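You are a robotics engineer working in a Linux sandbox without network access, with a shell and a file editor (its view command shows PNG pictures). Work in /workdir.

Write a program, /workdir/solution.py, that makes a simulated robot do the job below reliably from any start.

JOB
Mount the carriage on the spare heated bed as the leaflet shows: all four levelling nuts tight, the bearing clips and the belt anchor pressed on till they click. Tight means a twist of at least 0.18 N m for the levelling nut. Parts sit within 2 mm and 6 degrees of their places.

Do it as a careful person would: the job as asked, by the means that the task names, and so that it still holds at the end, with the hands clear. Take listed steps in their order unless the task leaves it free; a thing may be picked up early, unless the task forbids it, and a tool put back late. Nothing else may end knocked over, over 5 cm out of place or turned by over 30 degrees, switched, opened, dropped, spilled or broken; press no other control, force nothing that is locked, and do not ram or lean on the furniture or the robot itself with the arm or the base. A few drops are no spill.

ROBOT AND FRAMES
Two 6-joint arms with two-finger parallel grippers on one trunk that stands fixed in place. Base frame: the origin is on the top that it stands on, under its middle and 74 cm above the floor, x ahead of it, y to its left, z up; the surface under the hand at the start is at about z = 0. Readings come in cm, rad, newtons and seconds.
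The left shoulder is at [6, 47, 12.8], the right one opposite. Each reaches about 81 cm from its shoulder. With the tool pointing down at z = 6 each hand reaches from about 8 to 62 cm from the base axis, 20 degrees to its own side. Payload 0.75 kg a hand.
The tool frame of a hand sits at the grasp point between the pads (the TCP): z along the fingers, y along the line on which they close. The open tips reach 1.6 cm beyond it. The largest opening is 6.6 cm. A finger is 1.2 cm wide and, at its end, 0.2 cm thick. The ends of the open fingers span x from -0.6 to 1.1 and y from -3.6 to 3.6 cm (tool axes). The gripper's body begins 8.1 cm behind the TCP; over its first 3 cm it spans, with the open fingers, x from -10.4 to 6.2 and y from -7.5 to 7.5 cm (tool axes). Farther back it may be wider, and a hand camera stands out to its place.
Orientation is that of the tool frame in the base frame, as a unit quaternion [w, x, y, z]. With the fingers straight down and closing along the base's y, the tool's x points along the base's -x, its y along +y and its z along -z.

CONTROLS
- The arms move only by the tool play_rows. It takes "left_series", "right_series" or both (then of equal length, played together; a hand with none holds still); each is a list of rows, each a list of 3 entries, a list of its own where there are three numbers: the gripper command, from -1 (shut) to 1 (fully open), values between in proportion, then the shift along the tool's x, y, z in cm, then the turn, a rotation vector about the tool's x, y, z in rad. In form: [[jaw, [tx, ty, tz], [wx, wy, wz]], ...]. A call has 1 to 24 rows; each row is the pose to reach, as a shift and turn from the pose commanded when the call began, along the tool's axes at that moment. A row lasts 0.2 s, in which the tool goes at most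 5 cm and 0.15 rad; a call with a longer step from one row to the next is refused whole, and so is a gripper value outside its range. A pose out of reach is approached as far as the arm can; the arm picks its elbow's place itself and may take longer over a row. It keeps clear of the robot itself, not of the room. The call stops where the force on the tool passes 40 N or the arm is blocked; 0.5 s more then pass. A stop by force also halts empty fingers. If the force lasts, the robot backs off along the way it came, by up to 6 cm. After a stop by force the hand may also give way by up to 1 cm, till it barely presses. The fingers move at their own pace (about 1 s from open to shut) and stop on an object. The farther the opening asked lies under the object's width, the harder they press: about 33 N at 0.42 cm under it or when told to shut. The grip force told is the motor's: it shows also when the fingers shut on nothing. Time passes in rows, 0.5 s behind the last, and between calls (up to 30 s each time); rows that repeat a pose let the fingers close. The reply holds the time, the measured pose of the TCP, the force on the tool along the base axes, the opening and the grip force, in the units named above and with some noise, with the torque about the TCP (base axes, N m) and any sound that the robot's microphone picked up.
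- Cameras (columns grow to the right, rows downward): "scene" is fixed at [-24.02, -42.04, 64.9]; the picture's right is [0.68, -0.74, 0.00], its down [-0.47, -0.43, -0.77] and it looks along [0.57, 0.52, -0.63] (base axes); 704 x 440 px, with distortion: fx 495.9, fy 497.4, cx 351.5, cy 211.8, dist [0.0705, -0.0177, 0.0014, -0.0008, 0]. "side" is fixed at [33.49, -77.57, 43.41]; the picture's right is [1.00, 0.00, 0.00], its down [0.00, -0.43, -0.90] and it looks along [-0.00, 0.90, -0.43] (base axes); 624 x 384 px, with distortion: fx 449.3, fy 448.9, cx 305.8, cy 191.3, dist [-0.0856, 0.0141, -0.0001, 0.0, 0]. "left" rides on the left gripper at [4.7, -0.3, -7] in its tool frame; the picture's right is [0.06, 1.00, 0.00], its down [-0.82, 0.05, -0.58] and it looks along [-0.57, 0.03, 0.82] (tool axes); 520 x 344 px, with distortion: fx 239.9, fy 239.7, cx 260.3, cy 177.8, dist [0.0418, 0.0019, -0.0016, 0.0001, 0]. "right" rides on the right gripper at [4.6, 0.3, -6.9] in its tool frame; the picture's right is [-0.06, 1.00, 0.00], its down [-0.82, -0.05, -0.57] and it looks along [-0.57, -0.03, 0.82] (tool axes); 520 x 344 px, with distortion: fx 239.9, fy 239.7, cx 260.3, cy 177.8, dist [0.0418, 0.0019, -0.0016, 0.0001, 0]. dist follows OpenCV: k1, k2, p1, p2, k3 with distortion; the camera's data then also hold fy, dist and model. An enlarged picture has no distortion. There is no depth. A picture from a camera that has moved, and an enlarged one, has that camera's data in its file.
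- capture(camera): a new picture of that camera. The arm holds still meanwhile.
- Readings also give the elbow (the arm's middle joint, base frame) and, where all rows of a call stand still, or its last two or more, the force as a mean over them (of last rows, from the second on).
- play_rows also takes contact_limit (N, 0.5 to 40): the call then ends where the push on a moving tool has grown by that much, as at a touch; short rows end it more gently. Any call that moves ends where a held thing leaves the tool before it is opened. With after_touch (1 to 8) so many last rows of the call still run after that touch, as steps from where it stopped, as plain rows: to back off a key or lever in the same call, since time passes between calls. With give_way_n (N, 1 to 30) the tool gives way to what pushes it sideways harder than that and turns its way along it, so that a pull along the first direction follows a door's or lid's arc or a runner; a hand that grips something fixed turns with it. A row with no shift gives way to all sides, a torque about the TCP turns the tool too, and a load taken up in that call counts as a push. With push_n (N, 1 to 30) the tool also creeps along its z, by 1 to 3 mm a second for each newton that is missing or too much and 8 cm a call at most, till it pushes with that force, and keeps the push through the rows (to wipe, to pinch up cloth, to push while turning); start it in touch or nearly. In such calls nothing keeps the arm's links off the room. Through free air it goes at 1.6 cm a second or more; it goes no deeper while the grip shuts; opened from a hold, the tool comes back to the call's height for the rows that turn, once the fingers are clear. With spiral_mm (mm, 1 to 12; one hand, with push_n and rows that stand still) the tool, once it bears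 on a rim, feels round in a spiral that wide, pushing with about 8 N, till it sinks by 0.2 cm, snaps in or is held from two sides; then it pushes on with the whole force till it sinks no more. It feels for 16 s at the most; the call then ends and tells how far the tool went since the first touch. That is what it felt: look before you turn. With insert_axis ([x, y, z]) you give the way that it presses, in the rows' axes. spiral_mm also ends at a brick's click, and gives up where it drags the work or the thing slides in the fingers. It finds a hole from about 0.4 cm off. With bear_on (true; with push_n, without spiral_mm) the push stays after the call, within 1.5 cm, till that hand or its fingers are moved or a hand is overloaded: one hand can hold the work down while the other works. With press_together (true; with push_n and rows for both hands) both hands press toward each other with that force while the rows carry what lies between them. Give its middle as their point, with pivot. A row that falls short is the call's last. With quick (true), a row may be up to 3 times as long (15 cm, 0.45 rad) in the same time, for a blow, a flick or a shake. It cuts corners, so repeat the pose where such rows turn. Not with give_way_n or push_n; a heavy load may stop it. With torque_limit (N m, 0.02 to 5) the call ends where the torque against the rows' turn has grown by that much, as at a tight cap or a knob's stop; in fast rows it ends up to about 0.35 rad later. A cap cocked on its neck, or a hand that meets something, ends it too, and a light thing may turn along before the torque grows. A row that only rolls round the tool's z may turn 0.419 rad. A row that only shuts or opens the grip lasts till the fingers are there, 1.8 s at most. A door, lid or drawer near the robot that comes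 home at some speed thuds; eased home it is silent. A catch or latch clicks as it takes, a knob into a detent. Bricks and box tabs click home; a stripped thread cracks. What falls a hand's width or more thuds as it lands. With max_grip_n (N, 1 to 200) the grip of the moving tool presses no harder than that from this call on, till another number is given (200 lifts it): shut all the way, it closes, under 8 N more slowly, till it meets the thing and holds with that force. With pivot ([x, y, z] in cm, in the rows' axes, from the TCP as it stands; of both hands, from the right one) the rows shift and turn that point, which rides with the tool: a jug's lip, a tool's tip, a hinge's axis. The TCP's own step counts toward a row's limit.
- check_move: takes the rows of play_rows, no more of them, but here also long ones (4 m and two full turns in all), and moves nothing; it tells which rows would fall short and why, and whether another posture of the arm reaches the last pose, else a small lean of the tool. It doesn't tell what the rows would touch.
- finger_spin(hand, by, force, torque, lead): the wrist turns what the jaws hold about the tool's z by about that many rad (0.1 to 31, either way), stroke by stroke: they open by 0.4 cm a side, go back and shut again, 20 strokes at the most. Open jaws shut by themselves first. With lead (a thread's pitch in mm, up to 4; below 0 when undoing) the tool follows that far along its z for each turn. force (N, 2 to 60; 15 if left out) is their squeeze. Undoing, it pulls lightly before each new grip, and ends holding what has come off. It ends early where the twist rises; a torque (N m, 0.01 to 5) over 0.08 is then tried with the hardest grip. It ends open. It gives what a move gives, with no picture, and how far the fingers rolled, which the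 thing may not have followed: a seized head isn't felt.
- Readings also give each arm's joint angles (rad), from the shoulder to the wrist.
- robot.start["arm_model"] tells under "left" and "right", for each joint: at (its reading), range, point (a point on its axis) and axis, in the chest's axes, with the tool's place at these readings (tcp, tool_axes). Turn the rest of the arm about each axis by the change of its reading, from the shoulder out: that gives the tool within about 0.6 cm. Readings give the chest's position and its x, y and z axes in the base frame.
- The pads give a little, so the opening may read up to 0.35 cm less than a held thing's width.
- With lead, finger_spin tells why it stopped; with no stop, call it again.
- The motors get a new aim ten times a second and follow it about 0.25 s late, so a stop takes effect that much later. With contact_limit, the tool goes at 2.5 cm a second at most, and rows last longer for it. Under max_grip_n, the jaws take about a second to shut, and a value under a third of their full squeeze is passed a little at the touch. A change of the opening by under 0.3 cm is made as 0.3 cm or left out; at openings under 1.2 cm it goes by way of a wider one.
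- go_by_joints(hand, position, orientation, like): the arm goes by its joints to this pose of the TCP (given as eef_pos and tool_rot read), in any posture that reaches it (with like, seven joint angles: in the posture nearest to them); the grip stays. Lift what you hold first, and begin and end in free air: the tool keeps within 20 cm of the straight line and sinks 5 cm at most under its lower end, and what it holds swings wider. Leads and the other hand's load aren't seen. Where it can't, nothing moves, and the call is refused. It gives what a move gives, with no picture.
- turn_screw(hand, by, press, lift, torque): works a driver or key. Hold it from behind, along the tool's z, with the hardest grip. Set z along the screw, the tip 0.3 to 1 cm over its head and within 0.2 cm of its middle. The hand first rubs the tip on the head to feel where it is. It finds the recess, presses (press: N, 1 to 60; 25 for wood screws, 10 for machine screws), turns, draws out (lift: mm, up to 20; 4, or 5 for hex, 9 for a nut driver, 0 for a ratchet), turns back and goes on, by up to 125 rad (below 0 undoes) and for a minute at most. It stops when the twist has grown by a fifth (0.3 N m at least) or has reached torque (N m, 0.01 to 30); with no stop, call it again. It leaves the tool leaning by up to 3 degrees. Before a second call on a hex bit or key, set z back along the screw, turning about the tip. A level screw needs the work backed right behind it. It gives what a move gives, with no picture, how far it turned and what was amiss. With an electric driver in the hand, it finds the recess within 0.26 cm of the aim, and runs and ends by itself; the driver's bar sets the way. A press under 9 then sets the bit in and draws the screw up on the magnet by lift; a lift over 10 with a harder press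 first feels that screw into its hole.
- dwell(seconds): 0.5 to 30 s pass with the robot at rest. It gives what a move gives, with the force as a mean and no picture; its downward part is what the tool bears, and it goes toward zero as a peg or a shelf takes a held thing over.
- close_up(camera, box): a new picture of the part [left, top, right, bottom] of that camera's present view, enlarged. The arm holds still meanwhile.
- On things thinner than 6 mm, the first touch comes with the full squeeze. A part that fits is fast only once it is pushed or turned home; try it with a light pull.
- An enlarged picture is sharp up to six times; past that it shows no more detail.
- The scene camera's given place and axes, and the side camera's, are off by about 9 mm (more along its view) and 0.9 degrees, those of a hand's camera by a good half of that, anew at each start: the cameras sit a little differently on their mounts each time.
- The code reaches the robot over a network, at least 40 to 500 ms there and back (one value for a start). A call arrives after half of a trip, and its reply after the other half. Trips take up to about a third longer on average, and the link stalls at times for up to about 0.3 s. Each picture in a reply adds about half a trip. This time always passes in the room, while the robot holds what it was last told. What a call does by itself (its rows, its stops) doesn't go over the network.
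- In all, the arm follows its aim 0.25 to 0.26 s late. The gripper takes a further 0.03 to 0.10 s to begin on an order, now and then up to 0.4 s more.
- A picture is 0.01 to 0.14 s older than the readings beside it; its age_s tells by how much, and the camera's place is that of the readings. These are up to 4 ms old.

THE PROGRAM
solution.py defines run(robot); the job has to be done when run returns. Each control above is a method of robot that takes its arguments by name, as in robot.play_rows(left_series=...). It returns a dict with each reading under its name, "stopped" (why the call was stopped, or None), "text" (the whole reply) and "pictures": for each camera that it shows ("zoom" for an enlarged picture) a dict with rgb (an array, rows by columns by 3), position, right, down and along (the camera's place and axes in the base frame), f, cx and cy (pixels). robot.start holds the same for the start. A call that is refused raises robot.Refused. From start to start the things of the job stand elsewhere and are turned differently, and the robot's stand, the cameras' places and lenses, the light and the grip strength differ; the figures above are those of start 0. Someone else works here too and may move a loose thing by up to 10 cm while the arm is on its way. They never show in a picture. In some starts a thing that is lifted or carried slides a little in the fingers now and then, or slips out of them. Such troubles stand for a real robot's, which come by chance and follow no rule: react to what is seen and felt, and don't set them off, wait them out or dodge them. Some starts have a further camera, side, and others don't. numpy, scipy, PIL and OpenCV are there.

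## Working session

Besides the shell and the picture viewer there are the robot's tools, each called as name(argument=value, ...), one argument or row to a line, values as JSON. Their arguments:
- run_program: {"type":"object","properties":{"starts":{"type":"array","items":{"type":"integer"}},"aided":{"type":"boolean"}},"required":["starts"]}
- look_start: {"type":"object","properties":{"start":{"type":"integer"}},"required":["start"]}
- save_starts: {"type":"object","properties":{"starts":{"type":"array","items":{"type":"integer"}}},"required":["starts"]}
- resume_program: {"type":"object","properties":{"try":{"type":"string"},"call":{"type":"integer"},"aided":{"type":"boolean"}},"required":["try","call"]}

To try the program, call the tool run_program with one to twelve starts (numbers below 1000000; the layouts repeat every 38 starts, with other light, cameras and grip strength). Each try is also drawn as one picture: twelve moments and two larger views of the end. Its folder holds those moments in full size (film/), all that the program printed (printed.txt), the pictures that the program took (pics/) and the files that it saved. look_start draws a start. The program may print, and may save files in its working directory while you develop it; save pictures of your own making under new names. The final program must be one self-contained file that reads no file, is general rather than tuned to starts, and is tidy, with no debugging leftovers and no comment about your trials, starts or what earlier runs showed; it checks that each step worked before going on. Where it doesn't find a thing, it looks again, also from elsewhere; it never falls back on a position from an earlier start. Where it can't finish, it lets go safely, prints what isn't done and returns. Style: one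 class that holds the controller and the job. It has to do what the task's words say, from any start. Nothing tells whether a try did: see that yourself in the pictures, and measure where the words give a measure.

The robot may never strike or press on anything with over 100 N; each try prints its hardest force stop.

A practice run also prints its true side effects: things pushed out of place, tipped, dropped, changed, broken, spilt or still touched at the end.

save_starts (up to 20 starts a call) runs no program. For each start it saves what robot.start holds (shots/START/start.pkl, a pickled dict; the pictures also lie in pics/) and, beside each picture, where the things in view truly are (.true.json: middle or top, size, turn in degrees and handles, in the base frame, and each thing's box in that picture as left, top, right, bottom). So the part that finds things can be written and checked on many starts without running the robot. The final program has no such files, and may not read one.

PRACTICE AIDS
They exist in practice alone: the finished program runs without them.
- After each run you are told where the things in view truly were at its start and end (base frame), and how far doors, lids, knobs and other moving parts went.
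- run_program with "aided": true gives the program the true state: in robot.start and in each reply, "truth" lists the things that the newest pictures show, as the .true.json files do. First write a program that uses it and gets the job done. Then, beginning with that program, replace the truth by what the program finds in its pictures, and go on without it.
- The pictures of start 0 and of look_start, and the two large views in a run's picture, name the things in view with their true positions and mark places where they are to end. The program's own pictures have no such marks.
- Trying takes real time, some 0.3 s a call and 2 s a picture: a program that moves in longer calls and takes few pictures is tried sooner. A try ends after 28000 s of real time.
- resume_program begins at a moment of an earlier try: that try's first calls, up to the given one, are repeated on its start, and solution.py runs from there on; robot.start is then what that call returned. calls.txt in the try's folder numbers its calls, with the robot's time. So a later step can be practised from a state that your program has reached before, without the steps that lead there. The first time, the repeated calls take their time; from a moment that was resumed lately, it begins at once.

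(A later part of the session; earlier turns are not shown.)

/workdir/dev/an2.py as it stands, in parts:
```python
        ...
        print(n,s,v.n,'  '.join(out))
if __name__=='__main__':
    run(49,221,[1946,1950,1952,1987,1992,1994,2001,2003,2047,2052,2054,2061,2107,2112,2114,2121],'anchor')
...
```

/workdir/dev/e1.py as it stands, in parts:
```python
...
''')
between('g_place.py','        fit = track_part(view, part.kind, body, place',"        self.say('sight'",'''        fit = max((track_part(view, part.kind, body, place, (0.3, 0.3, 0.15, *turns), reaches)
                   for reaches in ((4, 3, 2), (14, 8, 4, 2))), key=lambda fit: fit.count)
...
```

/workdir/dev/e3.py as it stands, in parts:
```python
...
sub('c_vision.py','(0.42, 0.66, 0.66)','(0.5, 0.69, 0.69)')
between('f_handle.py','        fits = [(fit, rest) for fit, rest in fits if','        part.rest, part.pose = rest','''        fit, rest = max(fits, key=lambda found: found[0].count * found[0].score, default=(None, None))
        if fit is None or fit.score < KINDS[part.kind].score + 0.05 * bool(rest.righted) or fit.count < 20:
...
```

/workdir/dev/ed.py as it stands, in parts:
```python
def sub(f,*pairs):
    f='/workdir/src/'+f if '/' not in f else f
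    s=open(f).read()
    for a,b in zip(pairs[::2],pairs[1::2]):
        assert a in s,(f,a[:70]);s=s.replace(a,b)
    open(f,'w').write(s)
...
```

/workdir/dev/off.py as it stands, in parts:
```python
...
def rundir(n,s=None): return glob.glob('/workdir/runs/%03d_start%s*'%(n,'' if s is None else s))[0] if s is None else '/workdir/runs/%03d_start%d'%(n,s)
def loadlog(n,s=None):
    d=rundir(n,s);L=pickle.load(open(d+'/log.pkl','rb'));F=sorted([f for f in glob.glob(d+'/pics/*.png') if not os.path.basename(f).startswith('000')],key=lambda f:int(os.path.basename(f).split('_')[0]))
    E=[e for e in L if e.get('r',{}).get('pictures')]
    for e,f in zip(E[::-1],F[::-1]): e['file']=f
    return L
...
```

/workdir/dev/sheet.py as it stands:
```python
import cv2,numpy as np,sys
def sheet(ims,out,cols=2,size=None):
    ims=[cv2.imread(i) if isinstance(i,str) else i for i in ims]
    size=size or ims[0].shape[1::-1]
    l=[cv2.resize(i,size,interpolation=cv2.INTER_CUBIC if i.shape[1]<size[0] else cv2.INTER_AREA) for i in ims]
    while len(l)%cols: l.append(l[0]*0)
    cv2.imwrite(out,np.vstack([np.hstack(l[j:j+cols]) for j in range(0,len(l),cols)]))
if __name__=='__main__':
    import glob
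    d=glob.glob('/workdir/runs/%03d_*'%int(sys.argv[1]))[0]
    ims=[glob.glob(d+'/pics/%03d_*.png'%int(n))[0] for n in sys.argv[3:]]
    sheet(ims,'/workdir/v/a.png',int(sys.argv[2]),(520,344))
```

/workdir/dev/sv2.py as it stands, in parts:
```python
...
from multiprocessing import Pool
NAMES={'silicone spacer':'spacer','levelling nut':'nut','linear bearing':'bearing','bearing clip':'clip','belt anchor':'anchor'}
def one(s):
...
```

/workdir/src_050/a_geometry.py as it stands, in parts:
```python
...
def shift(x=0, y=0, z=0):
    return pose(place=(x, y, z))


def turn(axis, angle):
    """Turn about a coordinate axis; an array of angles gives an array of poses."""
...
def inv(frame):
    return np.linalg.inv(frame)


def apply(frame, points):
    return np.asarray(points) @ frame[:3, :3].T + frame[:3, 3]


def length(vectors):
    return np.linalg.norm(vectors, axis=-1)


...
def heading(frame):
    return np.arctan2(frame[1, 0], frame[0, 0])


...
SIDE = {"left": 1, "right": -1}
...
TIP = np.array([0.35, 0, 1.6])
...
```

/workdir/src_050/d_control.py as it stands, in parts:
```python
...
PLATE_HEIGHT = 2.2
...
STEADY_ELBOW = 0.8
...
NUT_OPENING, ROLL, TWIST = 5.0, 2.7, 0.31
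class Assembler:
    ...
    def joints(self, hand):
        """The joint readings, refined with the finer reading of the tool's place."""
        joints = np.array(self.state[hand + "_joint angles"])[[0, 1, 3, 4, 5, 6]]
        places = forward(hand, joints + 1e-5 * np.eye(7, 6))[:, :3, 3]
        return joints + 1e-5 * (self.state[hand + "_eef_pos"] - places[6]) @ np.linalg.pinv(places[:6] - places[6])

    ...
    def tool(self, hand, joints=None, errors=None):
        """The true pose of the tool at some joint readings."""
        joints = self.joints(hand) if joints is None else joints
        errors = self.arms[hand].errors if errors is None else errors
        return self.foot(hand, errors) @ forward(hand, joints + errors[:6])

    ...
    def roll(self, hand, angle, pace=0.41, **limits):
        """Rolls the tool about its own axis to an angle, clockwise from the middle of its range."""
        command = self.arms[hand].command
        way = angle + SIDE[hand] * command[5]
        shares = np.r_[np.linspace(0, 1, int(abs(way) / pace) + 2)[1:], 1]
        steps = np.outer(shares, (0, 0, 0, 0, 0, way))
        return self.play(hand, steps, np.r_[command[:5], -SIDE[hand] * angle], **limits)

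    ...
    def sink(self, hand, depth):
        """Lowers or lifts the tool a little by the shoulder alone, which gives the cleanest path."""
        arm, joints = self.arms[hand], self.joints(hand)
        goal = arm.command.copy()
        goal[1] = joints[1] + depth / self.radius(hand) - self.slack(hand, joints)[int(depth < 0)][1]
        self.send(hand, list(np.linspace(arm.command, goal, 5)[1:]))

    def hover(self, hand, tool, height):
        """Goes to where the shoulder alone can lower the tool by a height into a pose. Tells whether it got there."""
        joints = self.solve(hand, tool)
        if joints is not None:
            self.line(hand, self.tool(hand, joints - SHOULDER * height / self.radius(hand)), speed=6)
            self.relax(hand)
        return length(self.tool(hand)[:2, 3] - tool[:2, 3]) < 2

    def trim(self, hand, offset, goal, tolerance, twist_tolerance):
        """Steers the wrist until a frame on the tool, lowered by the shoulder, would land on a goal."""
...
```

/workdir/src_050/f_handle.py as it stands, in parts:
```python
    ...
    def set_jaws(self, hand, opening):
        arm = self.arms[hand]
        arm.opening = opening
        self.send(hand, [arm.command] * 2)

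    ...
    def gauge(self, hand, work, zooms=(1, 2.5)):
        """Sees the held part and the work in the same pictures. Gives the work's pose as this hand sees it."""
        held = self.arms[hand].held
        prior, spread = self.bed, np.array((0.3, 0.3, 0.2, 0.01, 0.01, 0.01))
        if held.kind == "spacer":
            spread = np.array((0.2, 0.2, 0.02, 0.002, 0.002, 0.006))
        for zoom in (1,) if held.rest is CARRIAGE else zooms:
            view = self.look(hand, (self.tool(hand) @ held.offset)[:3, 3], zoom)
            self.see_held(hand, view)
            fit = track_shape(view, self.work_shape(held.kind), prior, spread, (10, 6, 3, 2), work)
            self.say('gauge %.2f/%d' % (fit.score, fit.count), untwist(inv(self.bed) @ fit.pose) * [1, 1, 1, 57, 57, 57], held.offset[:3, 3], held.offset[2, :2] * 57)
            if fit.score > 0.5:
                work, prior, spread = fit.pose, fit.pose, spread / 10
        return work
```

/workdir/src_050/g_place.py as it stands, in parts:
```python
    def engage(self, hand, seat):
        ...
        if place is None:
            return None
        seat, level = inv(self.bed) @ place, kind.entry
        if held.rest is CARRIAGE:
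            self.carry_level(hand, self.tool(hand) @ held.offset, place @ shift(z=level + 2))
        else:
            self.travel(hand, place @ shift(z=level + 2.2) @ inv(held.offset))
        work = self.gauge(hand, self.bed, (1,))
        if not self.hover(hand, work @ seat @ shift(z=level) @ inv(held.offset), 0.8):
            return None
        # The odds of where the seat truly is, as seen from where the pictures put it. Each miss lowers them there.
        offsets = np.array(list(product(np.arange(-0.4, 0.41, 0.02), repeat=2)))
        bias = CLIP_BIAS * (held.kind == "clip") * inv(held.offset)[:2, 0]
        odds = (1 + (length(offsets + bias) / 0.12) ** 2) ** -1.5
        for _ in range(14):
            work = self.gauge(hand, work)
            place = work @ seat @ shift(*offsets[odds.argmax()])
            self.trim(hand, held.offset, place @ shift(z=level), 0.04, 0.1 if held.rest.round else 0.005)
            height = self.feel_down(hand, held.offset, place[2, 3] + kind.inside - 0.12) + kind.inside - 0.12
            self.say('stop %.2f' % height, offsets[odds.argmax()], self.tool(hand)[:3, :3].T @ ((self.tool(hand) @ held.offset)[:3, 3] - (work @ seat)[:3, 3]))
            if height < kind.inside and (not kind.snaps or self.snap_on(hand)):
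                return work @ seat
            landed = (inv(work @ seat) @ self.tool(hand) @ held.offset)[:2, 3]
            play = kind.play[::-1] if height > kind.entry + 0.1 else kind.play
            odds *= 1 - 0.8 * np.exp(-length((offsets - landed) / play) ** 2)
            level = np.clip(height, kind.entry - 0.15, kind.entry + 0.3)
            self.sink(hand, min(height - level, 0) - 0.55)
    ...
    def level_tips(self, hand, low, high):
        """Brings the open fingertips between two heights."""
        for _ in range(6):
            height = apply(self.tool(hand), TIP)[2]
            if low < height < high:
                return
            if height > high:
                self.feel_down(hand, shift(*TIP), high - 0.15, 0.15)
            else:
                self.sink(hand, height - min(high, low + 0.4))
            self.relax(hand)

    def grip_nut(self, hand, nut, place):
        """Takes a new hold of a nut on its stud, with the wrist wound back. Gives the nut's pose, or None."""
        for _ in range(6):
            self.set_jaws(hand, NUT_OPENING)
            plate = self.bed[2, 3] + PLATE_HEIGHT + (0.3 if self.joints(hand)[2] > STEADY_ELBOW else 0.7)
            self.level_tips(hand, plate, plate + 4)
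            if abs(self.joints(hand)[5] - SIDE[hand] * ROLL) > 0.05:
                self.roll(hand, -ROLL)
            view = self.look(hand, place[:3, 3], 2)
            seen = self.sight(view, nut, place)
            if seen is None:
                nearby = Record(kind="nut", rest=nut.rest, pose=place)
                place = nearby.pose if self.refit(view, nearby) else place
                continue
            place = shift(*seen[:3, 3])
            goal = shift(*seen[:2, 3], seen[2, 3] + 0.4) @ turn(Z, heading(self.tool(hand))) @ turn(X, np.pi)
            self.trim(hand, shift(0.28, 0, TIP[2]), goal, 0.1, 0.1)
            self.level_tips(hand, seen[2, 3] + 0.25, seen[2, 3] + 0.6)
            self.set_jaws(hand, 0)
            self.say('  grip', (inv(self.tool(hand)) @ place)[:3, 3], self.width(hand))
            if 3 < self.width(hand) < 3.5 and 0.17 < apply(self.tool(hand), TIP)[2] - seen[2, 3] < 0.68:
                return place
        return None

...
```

```bash
cd /workdir/dev; cat > el.py <<'E'
from off import *
import re
rows=[]
for n in map(int,sys.argv[1:]):
  for d in sorted(glob.glob('/workdir/runs/%03d_start*'%n)):
    s=int(d.split('start')[1])
    try: L=pickle.load(open(d+'/log.pkl','rb'))
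    except Exception: continue
    R={e['n']:e['r'] for e in L if 'r' in e and 'left_joint angles' in e['r']}
    bed=[e['bed'] for e in L if e.get('tag')=='look' and e['bed'] is not None][-1]
    cur=[];out=[]
    for l in open(d+'/dev.txt'):
        m=re.match(r'\[(\d+) ',l)
        if not m: continue
        k=int(m.group(1))
        if '  grip' in l and k in R:
            r=R[k];h=min(SIDE,key=lambda h:r[h+'_eef_pos'][2]);cur.append((h,r[h+'_joint angles'][3]))
        if ('== fitted nut' in l or 'AMISS nut' in l) and cur:
            e=[c[1] for c in cur];out.append((min(e),e[0],len(e),cur[0][0][0]));cur=[]
    if out and min(out)[0]<0.7: print(n,s,s%38,bed[:2,3].round(1),round(heading(bed)*57.3),[o for o in out if o[0]<0.7])
E
OMP_NUM_THREADS=1 python el.py 47 48 49 50
```

```text
47 141 27 [35.2  8.1] 90 [(0.62, 0.627, 12, 'r')]
47 200 10 [34.5  8.3] 91 [(0.641, 0.66, 11, 'r')]
47 205 15 [34.9  8.4] 90 [(0.649, 0.654, 13, 'r')]
47 206 16 [35.2  8.2] 90 [(0.658, 0.658, 9, 'r')]
47 208 18 [36.1  7.6] 90 [(0.45, 0.578, 9, 'r')]
47 209 19 [35.7  7.6] 89 [(0.688, 0.688, 10, 'r')]
47 210 20 [34.8  8.5] 91 [(0.579, 0.618, 11, 'r')]
48 204 14 [34.4  7.8] 90 [(0.204, 0.717, 16, 'r')]
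48 212 22 [35.2  8. ] 90 [(0.618, 0.618, 8, 'r')]
48 213 23 [35.2  7.7] 90 [(0.572, 0.679, 12, 'r')]
48 214 24 [35.4  7.6] 89 [(0.668, 0.668, 12, 'r')]
48 215 25 [35.4  8.1] 90 [(0.553, 0.63, 12, 'r')]
48 216 26 [35.4  7.6] 89 [(0.663, 0.668, 8, 'r')]
48 217 27 [35.2  8.1] 90 [(0.634, 0.634, 11, 'r')]
48 221 31 [35.4  8.3] 91 [(0.597, 0.599, 10, 'r')]
49 221 31 [35.3  8.4] 91 [(0.19, 0.517, 20, 'r')]
49 222 32 [35.   8.2] 90 [(0.635, 0.635, 12, 'r')]
49 223 33 [36.1  7.5] 90 [(0.628, 0.628, 9, 'r')]
49 224 34 [35.1  8.3] 91 [(0.614, 0.618, 9, 'r')]
49 225 35 [34.6  8.2] 90 [(0.681, 0.686, 16, 'r')]
49 226 36 [34.9  8.2] 90 [(0.56, 0.613, 11, 'r')]
49 227 37 [34.8  8.1] 90 [(0.426, 0.628, 11, 'r')]
49 228 0 [34.4  8.1] 90 [(0.663, 0.684, 9, 'r')]
49 231 3 [34.6  7.9] 90 [(0.281, 0.681, 13, 'r')]
50 232 4 [34.9  8.2] 90 [(0.208, 0.613, 8, 'r')]
50 237 9 [34.8  8.5] 91 [(0.38, 0.565, 9, 'r')]
50 238 10 [34.5  8.4] 90 [(0.672, 0.672, 16, 'r')]
50 241 13 [34.5  8.1] 90 [(0.607, 0.675, 8, 'r')]
50 242 14 [34.4  7.8] 90 [(0.236, 0.691, 20, 'r')]
50 243 15 [35.   8.3] 90 [(0.621, 0.621, 10, 'r')]
```

```bash
cd /workdir; cat > dev/ga.py <<'E'
import glob,re,sys,collections
for n in sys.argv[1:]:
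  for d in sorted(glob.glob('/workdir/runs/%03d_start*'%int(n))):
    cur=[];kind=None;out=[]
    for l in open(d+'/dev.txt'):
        if ' picked ' in l: kind=l.split('picked ')[1].split()[0];cur=[]
        m=re.search(r'gauge ([\d.]+)/(\d+)',l)
        if m: cur.append(float(m.group(1)))
        if ' stop ' in l and cur:
            if max(cur)<0.6: out.append((kind,l.split()[0],cur))
            cur=[]
    if out: print(d[-12:],len(out),out[:4])
E
python dev/ga.py 45 46 47 48 49 50 | cut -c1-260
```

```text
046_start152 1 [('bearing', '[1516', [0.58, 0.48])]
046_start160 1 [('bearing', '[1169', [0.53, 0.4])]
046_start161 1 [('bearing', '[1253', [0.58, 0.39])]
047_start153 3 [('bearing', '[1214', [0.58, 0.41]), ('bearing', '[1223', [0.55, 0.42]), ('bearing', '[1249', [0.57, 0.44])]
047_start209 1 [('bearing', '[1144', [0.58, 0.46])]
048_start212 2 [('bearing', '[1196', [0.58, 0.38]), ('bearing', '[1206', [0.51, 0.37])]
048_start218 1 [('bearing', '[1240', [0.59, 0.37])]
048_start221 1 [('bearing', '[1318', [0.58, 0.39])]
050_start232 2 [('nut', '[492', [0.16, 0.12, 0.08]), ('nut', '[568', [0.13, 0.08, 0.08])]
```

```bash
cd /workdir; cat > dev/ga.py <<'E'
import glob,re,sys,collections
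A=collections.defaultdict(list)
for n in sys.argv[1:]:
  for d in sorted(glob.glob('/workdir/runs/%03d_start*'%int(n))):
    cur=[];kind=None;first=False
    for l in open(d+'/dev.txt'):
        if ' picked ' in l: kind=l.split('picked ')[1].split()[0];cur=[];first=True
        m=re.search(r'gauge ([\d.]+)/(\d+)',l)
        if m:
            if first: A[kind,'first'].append((float(m.group(1)),d[-12:],l.split()[0]));first=False
            else: cur.append(float(m.group(1)))
        if ' stop ' in l and cur:
            A[kind,'next'].append((max(cur),d[-12:],l.split()[0]));cur=[]
for k,v in A.items(): print(k,len(v),sorted(v)[:4])
E
python dev/ga.py 45 46 47 48 49 50 | cut -c1-260
```

```text
('spacer', 'first') 240 [(0.46, '050_start235', '[182'), (0.6, '050_start243', '[161'), (0.63, '050_start236', '[174'), (0.66, '047_start202', '[195')]
('spacer', 'next') 344 [(0.67, '046_start160', '[236'), (0.72, '046_start152', '[143'), (0.72, '048_start219', '[175'), (0.73, '046_start152', '[175')]
('carriage', 'first') 59 [(0.98, '046_start141', '[358'), (0.98, '046_start160', '[279'), (0.98, '048_start214', '[268'), (0.98, '048_start216', '[315')]
('carriage', 'next') 62 [(0.94, '047_start201', '[278'), (0.94, '050_start238', '[298'), (0.97, '050_start237', '[284'), (0.98, '046_start156', '[312')]
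('nut', 'first') 233 [(0.13, '050_start232', '[558'), (0.16, '050_start232', '[482'), (0.66, '046_start152', '[416'), (0.66, '047_start202', '[817')]
('nut', 'next') 304 [(0.08, '050_start232', '[568'), (0.12, '050_start232', '[492'), (0.6, '047_start208', '[375'), (0.62, '047_start141', '[361')]
('bearing', 'first') 227 [(0.63, '046_start153', '[1474'), (0.64, '047_start209', '[1098'), (0.65, '047_start153', '[1193'), (0.67, '046_start152', '[1410')]
('bearing', 'next') 364 [(0.51, '048_start212', '[1206'), (0.53, '046_start160', '[1169'), (0.54, '047_start202', '[1143'), (0.55, '047_start153', '[1223')]
('clip', 'first') 223 [(0.57, '047_start153', '[1563'), (0.65, '048_start214', '[1515'), (0.65, '049_start231', '[1461'), (0.67, '046_start152', '[1741')]
('clip', 'next') 396 [(0.6, '048_start221', '[1791'), (0.61, '048_start221', '[1777'), (0.61, '048_start221', '[1844'), (0.61, '048_start221', '[1904')]
('anchor', 'first') 53 [(0.67, '046_start160', '[1517'), (0.68, '046_start154', '[1521'), (0.69, '047_start153', '[1634'), (0.72, '046_start152', '[1849')]
('anchor', 'next') 55 [(0.62, '046_start154', '[1534'), (0.64, '046_start154', '[1544'), (0.68, '046_start158', '[1729'), (0.68, '046_start161', '[1679')]
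```

```bash
cd /workdir/dev; cat ed.py; cat > /tmp/p.py <<'E'
import sys; sys.path.insert(0,'/workdir/dev')
from ed import *
sub('g_place.py','''        if not self.hover(hand, work @ seat @ shift(z=level) @ inv(held.offset), 0.8):
''','''        if work is None or not self.hover(hand, work @ seat @ shift(z=level) @ inv(held.offset), 0.8):
''','''            work = self.gauge(hand, work)
''','''            work = self.gauge(hand, work)
            if work is None:
                break
''','''        for _ in range(6):
            self.set_jaws(hand, NUT_OPENING)
            plate = self.bed[2, 3] + PLATE_HEIGHT + (0.3 if self.joints(hand)[2] > STEADY_ELBOW else 0.7)
            self.level_tips(hand, plate, plate + 4)
            if abs(self.joints(hand)[5] - SIDE[hand] * ROLL) > 0.05:
                self.roll(hand, -ROLL)
''','''        def astride(nut_pose):
            return shift(*nut_pose[:3, 3] + (0, 0, 0.4)) @ turn(Z, heading(self.tool(hand))) @ turn(X, np.pi)

        tips, plate = shift(0.28, 0, TIP[2]), self.bed[2, 3] + PLATE_HEIGHT
        for _ in range(6):
            self.set_jaws(hand, NUT_OPENING)
            if self.joints(hand)[2] < STEADY_ELBOW:
                # A stretched arm sways and straightens little by little, so it starts anew from higher up.
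                self.hover(hand, astride(place) @ inv(tips), 1.2)
            self.level_tips(hand, plate + 0.3, plate + 4)
            wound = abs(self.joints(hand)[5] - SIDE[hand] * ROLL) < 0.05
            if not wound and self.roll(hand, -ROLL, torque_limit=0.3)["stopped"]:
                self.sink(hand, -1)
                continue
''','''            goal = shift(*seen[:2, 3], seen[2, 3] + 0.4) @ turn(Z, heading(self.tool(hand))) @ turn(X, np.pi)
            self.trim(hand, shift(0.28, 0, TIP[2]), goal, 0.1, 0.1)
''','''            self.trim(hand, tips, astride(place), 0.1, 0.1)
''')
sub('f_handle.py','''Gives the work's pose as this hand sees it."""
''','''Gives the work's pose as seen, or None."""
''','''        prior, spread = self.bed, np.array((0.3, 0.3, 0.2, 0.01, 0.01, 0.01))
''','''        prior, spread, best = self.bed, np.array((0.3, 0.3, 0.2, 0.01, 0.01, 0.01)), 0
''','''            if fit.score > 0.5:
                work, prior, spread = fit.pose, fit.pose, spread / 10
        return work
''','''            best = max(best, fit.score)
            if fit.score > 0.5:
                work, prior, spread = fit.pose, fit.pose, spread / 10
        return work if best > 0.3 else None
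''')
E
python /tmp/p.py; cd ..; ./mk.sh full; cat dev/harness.py
```

```text
def sub(f,*pairs):
    f='/workdir/src/'+f if '/' not in f else f
    s=open(f).read()
    for a,b in zip(pairs[::2],pairs[1::2]):
        assert a in s,(f,a[:70]);s=s.replace(a,b)
    open(f,'w').write(s)
def between(f,a,b,new):
    f='/workdir/src/'+f if '/' not in f else f
    s=open(f).read();i=s.index(a);j=len(s) if b is None else s.index(b,i+1)
    open(f,'w').write(s[:i]+new+s[j:])
1917 dev/job.py
import pickle, time, numpy as np
class Logged:
    def __init__(s,robot):
        s._r=robot;s.start=robot.start;s.Refused=robot.Refused;s.log=[];s.n=0;s.t0=time.time()
    def __getattr__(s,name):
        f=getattr(s._r,name)
        def g(**kw):
            try: r=f(**kw)
            except s.Refused as e:
                s.log.append(dict(n=s.n,name=name,kw=kw,refused=str(e)));raise
            s.n+=1
            rr={k:v for k,v in r.items() if k!='pictures'}
            rr['pictures']={c:{k:v for k,v in p.items() if k!='rgb'} for c,p in r.get('pictures',{}).items()}
            s.log.append(dict(n=s.n,name=name,kw=kw,r=rr,t=time.time()-s.t0));return r
        return g
    def note(s,tag,**kw): s.log.append(dict(n=s.n,name='note',tag=tag,**kw))
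    def save(s): pickle.dump(s.log,open('log.pkl','wb'))
```

```bash
cd /workdir/dev; grep -h "DROP\|EXC\|Error" ../runs/051_start*/dev.txt | cut -c1-100 | head -50; python - <<'E'
from off import *
L=loadlog(51,5)
e=[e for e in L if e.get('r',{}).get('truth')][-1]
t=e['r']['truth'];print(type(t)); print(str(t)[:1500])
E
```

```text
[288 526s] DROP nut [ 9.42 -6.98  8.73]
[317 586s] DROP bearing [-9.32 -0.32  8.86]
[380 705s] DROP clip [-5.58 -2.7   8.65]
[442 823s] DROP anchor [-3.03  2.6   8.76]
[501 941s] DROP clip [-8.44  6.72  8.72]
[528 993s] DROP bearing [-4.57 -2.52  8.97]
[557 1056s] DROP nut [6.49 2.66 8.85]
[586 1111s] DROP bearing [ 4.48 -2.24  8.76]
[648 1233s] DROP clip [-7.2   5.39  8.67]
[680 1294s] DROP nut [-16.78  -7.84   8.86]
[334 569s] DROP nut [ 7.47 -3.1   8.97]
[364 626s] DROP bearing [-7.82  3.74  8.78]
[393 685s] DROP clip [5.11 3.11 8.86]
[417 731s] DROP anchor [-0.2  -0.45  8.89]
[481 847s] DROP clip [-10.49   6.41   8.72]
[505 892s] DROP bearing [-9.   -7.68  8.8 ]
[533 951s] DROP nut [ 7.88 -5.95  8.83]
[593 1061s] DROP bearing [-0.88  5.32  8.83]
[655 1178s] DROP clip [-9.32  5.64  8.76]
[683 1228s] DROP nut [ 3.25 -6.18  8.82]
[320 508s] DROP nut [-7.04 -9.23  8.83]
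[348 561s] DROP bearing [-7.5  -5.64  8.56]
[375 615s] DROP clip [-9.57 -4.29  8.57]
[435 718s] DROP anchor [-2.62  1.2   8.67]
[462 766s] DROP clip [-5.1   4.68  8.93]
[489 811s] DROP bearing [-1.6  -0.84  8.67]
[522 876s] DROP nut [-13.57  -4.46   8.77]
[583 978s] DROP bearing [-6.83 -0.85  8.68]
[645 1088s] DROP clip [0.75 0.08 8.75]
[676 1144s] DROP nut [-10.6    6.63   8.78]
[289 508s] DROP nut [-11.19   5.06   8.6 ]
[319 569s] DROP bearing [0.22 1.63 8.56]
[382 688s] DROP clip [-6.2   3.21  8.99]
[443 803s] DROP anchor [-1.07  1.92  8.61]
[506 920s] DROP clip [-5.16 -2.78  8.91]
[534 976s] DROP bearing [5.4  1.75 8.56]
[563 1031s] DROP nut [ 6.61 11.33  8.67]
[623 1143s] DROP bearing [2.23 0.95 8.56]
[689 1269s] DROP clip [-5.67  0.16  8.83]
[720 1331s] DROP nut [9.37 6.04 8.7 ]
<class 'list'>
[{'name': 'bed carriage', 'centre': [29.7, 18.1, 3.6], 'size': [22.2, 17.2, 1.3], 'yaw': -90.0, 'tilt': 0, 'foot_top_z': [2.9, 4.2]}, {'name': 'silicone spacer', 'centre': [22.3, 8.1, 2.0], 'size': [1.6, 1.6, 1.8], 'yaw': -9.0, 'tilt': 0, 'foot_top_z': [1.1, 2.9]}, {'name': 'linear bearing', 'centre': [33.4, 16.6, 2.3], 'size': [1.5, 2.4, 1.5], 'yaw': -50.0, 'tilt': 90, 'foot_top_z': [1.1, 3.5]}, {'name': 'silicone spacer', 'centre': [37.3, 8.1, 2.0], 'size': [1.6, 1.6, 1.8], 'yaw': -8.0, 'tilt': 0, 'foot_top_z': [1.1, 2.9]}, {'name': 'linear bearing', 'centre': [33.1, 7.8, 1.9], 'size': [1.5, 2.4, 1.5], 'yaw': -32.0, 'tilt': 126, 'foot_top_z': [0.8, 2.9]}, {'name': 'silicone spacer', 'centre': [22.2, 28.0, 2.0], 'size': [1.6, 1.6, 1.8], 'yaw': -64.0, 'tilt': 0, 'foot_top_z': [1.1, 2.9]}, {'name': 'linear bearing', 'centre': [31.0, 4.1, 0.7], 'size': [1.5, 2.4, 1.5], 'yaw': 129.0, 'tilt': 162, 'foot_top_z': [-0.2, 1.7]}, {'name': 'silicone spacer', 'centre': [37.2, 28.1, 2.0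], 'size': [1.6, 1.6, 1.8], 'yaw': -3.0, 'tilt': 0, 'foot_top_z': [1.1, 2.9]}, {'name': 'linear bearing', 'centre': [8.7, -15.8, 0.7], 'size': [1.5, 2.4, 1.5], 'yaw': -17.0, 'tilt': 0, 'foot_top_z': [0.0, 1.5]}, {'name': 'levelling nut', 'centre': [61.2, -10.2, 0.5], 'size': [3.4, 3.4, 1.0], 'yaw': -121.0, 'tilt': 0, 'foot_top_z': [0.0, 1.0]}, {'name': 'levelling nut', 'centre': [27.9, 2.1, 0.5], 'size': [3.4, 3.4, 1.0], 'yaw': 9.0, 'tilt': 180, 'foot_top_z': [0.0, 1.0]}, {'name': 'levelling nut', 'centre'
```

```bash
cd /workdir/dev; cat > dr.py <<'E'
from off import *
import re
NAME={'nut':'levelling nut','bearing':'linear bearing','clip':'bearing clip','anchor':'belt anchor'}
def drops(s):
    L=loadlog(51,s);d=rundir(51,s)
    D=[(int(m.group(1)),m.group(2),np.array(m.group(3).split(),float)) for m in (re.match(r'\[(\d+) .*DROP (\w+) \[(.*)\]',l) for l in open(d+'/dev.txt')) if m]
    looks=[e for e in L if e.get('tag')=='look'];R={e['n']:e['r'] for e in L if 'r' in e}
    bed=looks[-1]['bed'];seen=[];out=[]
    for n,kind,p in D:
        ns=[e['n'] for e in looks if e['n']>n][:3];c=[]
        for k in ns:
            c+=[t for t in R[k].get('truth',[]) if t['name']==NAME[kind]]
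        before=[t for k in R if n-45<k<n-2 for t in R[k].get('truth',[]) if t['name']==NAME[kind]]+seen
        new=[t for t in c if all(length(np.subtract(t['centre'],b['centre']))>0.3 for b in before)]
        t=min(new,key=lambda t:length(np.subtract(t['centre'],apply(bed,p))[:2]),default=None)
        seen+=c;out.append(Record(n=n,kind=kind,p=p,t=t,views=ns,bed=bed))
    return out
if __name__=='__main__':
  for s in (5,6,11,12):
    for d in drops(s):
        t=d.t
        print(s,d.n,d.kind,d.p[:2].round(0),'->',t and (apply(inv(d.bed),t['centre'])[:2].round(1),t['centre'][2],t['tilt'],t['foot_top_z']))
E
OMP_NUM_THREADS=1 python dr.py
```

```text
5 320 nut [-7. -9.] -> (array([ -7.2, -16.2]), 0.5, 180, [0.0, 1.0])
5 348 bearing [-8. -6.] -> (array([-9.9, -2.8]), 1.9, 120, [0.8, 2.9])
5 375 clip [-10.  -4.] -> (array([-9.4, -4.4]), 2.1, 0, [1.1, 3.0])
5 435 anchor [-3.  1.] -> None
5 462 clip [-5.  5.] -> (array([-5.,  7.]), 4.1, 90, [3.3, 4.9])
5 489 bearing [-2. -1.] -> (array([-1.2, -3.3]), 2.3, 90, [1.1, 3.5])
5 522 nut [-14.  -4.] -> (array([-14.8,  -3.1]), 0.5, 0, [0.0, 1.0])
5 583 bearing [-7. -1.] -> (array([-13.7,  -0.8]), 0.7, 162, [-0.2, 1.7])
5 645 clip [1. 0.] -> (array([1.1, 0.2]), 4.7, 20, [3.3, 6.1])
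5 676 nut [-11.   7.] -> (array([-15.7,   2.2]), 0.5, 180, [0.0, 1.0])
6 289 nut [-11.   5.] -> (array([-11.2,   4.2]), 1.9, 0, [1.4, 2.4])
6 319 bearing [0. 2.] -> (array([0.7, 4.6]), 1.9, 171, [1.0, 2.7])
6 382 clip [-6.  3.] -> (array([-6.7,  3.4]), 2.6, 155, [1.1, 4.0])
6 443 anchor [-1.  2.] -> None
6 506 clip [-5. -3.] -> (array([-5.2, -3.6]), 4.4, 0, [3.4, 5.3])
6 534 bearing [5. 2.] -> (array([5. , 0.7]), 4.2, 72, [3.1, 5.3])
6 563 nut [ 7. 11.] -> (array([ 6.9, 12.5]), 0.5, 0, [0.0, 1.0])
6 623 bearing [2. 1.] -> (array([2.5, 0.9]), 4.1, 1, [3.3, 4.8])
6 689 clip [-6.  0.] -> None
6 720 nut [9. 6.] -> (array([9.7, 2.5]), 1.6, 180, [1.1, 2.1])
11 288 nut [ 9. -7.] -> (array([ 8.8, -2.7]), 1.6, 180, [1.1, 2.1])
11 317 bearing [-9. -0.] -> (array([-9.9, -0.1]), 1.9, 2, [1.1, 2.6])
11 380 clip [-6. -3.] -> (array([-7. , -2.7]), 2.6, 155, [1.1, 4.0])
11 442 anchor [-3.  3.] -> None
11 501 clip [-8.  7.] -> None
11 528 bearing [-5. -3.] -> (array([-5.6, -2.5]), 4.2, 21, [3.1, 5.4])
11 557 nut [6. 3.] -> (array([9.2, 2.9]), 1.6, 180, [1.1, 2.1])
11 586 bearing [ 4. -2.] -> (array([ 4.9, -2.4]), 4.3, 68, [3.1, 5.5])
11 648 clip [-7.  5.] -> (array([-8.8,  6.1]), 2.5, 90, [1.1, 4.0])
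11 680 nut [-17.  -8.] -> (array([-18.6,  -9.5]), 1.0, 20, [-0.1, 2.2])
12 334 nut [ 7. -3.] -> (array([12.3, -2.4]), 1.6, 166, [0.6, 2.7])
12 364 bearing [-8.  4.] -> (array([-8.3,  3.9]), 1.9, 0, [1.1, 2.6])
12 393 clip [5. 3.] -> None
12 417 anchor [-0. -0.] -> None
12 481 clip [-10.   6.] -> (array([-10.4,   7.2]), 3.5, 41, [1.8, 5.3])
12 505 bearing [-9. -8.] -> (array([ -2.6, -11.9]), 0.8, 133, [-0.3, 1.8])
12 533 nut [ 8. -6.] -> (array([ 8. , -5.8]), 3.8, 0, [3.3, 4.3])
12 593 bearing [-1.  5.] -> (array([-0.2,  2.8]), 1.9, 171, [1.0, 2.7])
12 655 clip [-9.  6.] -> (array([-11.4,   0.8]), 2.0, 167, [0.8, 3.1])
12 683 nut [ 3. -6.] -> (array([ 3.5, -6.2]), 3.8, 0, [3.3, 4.3])
```

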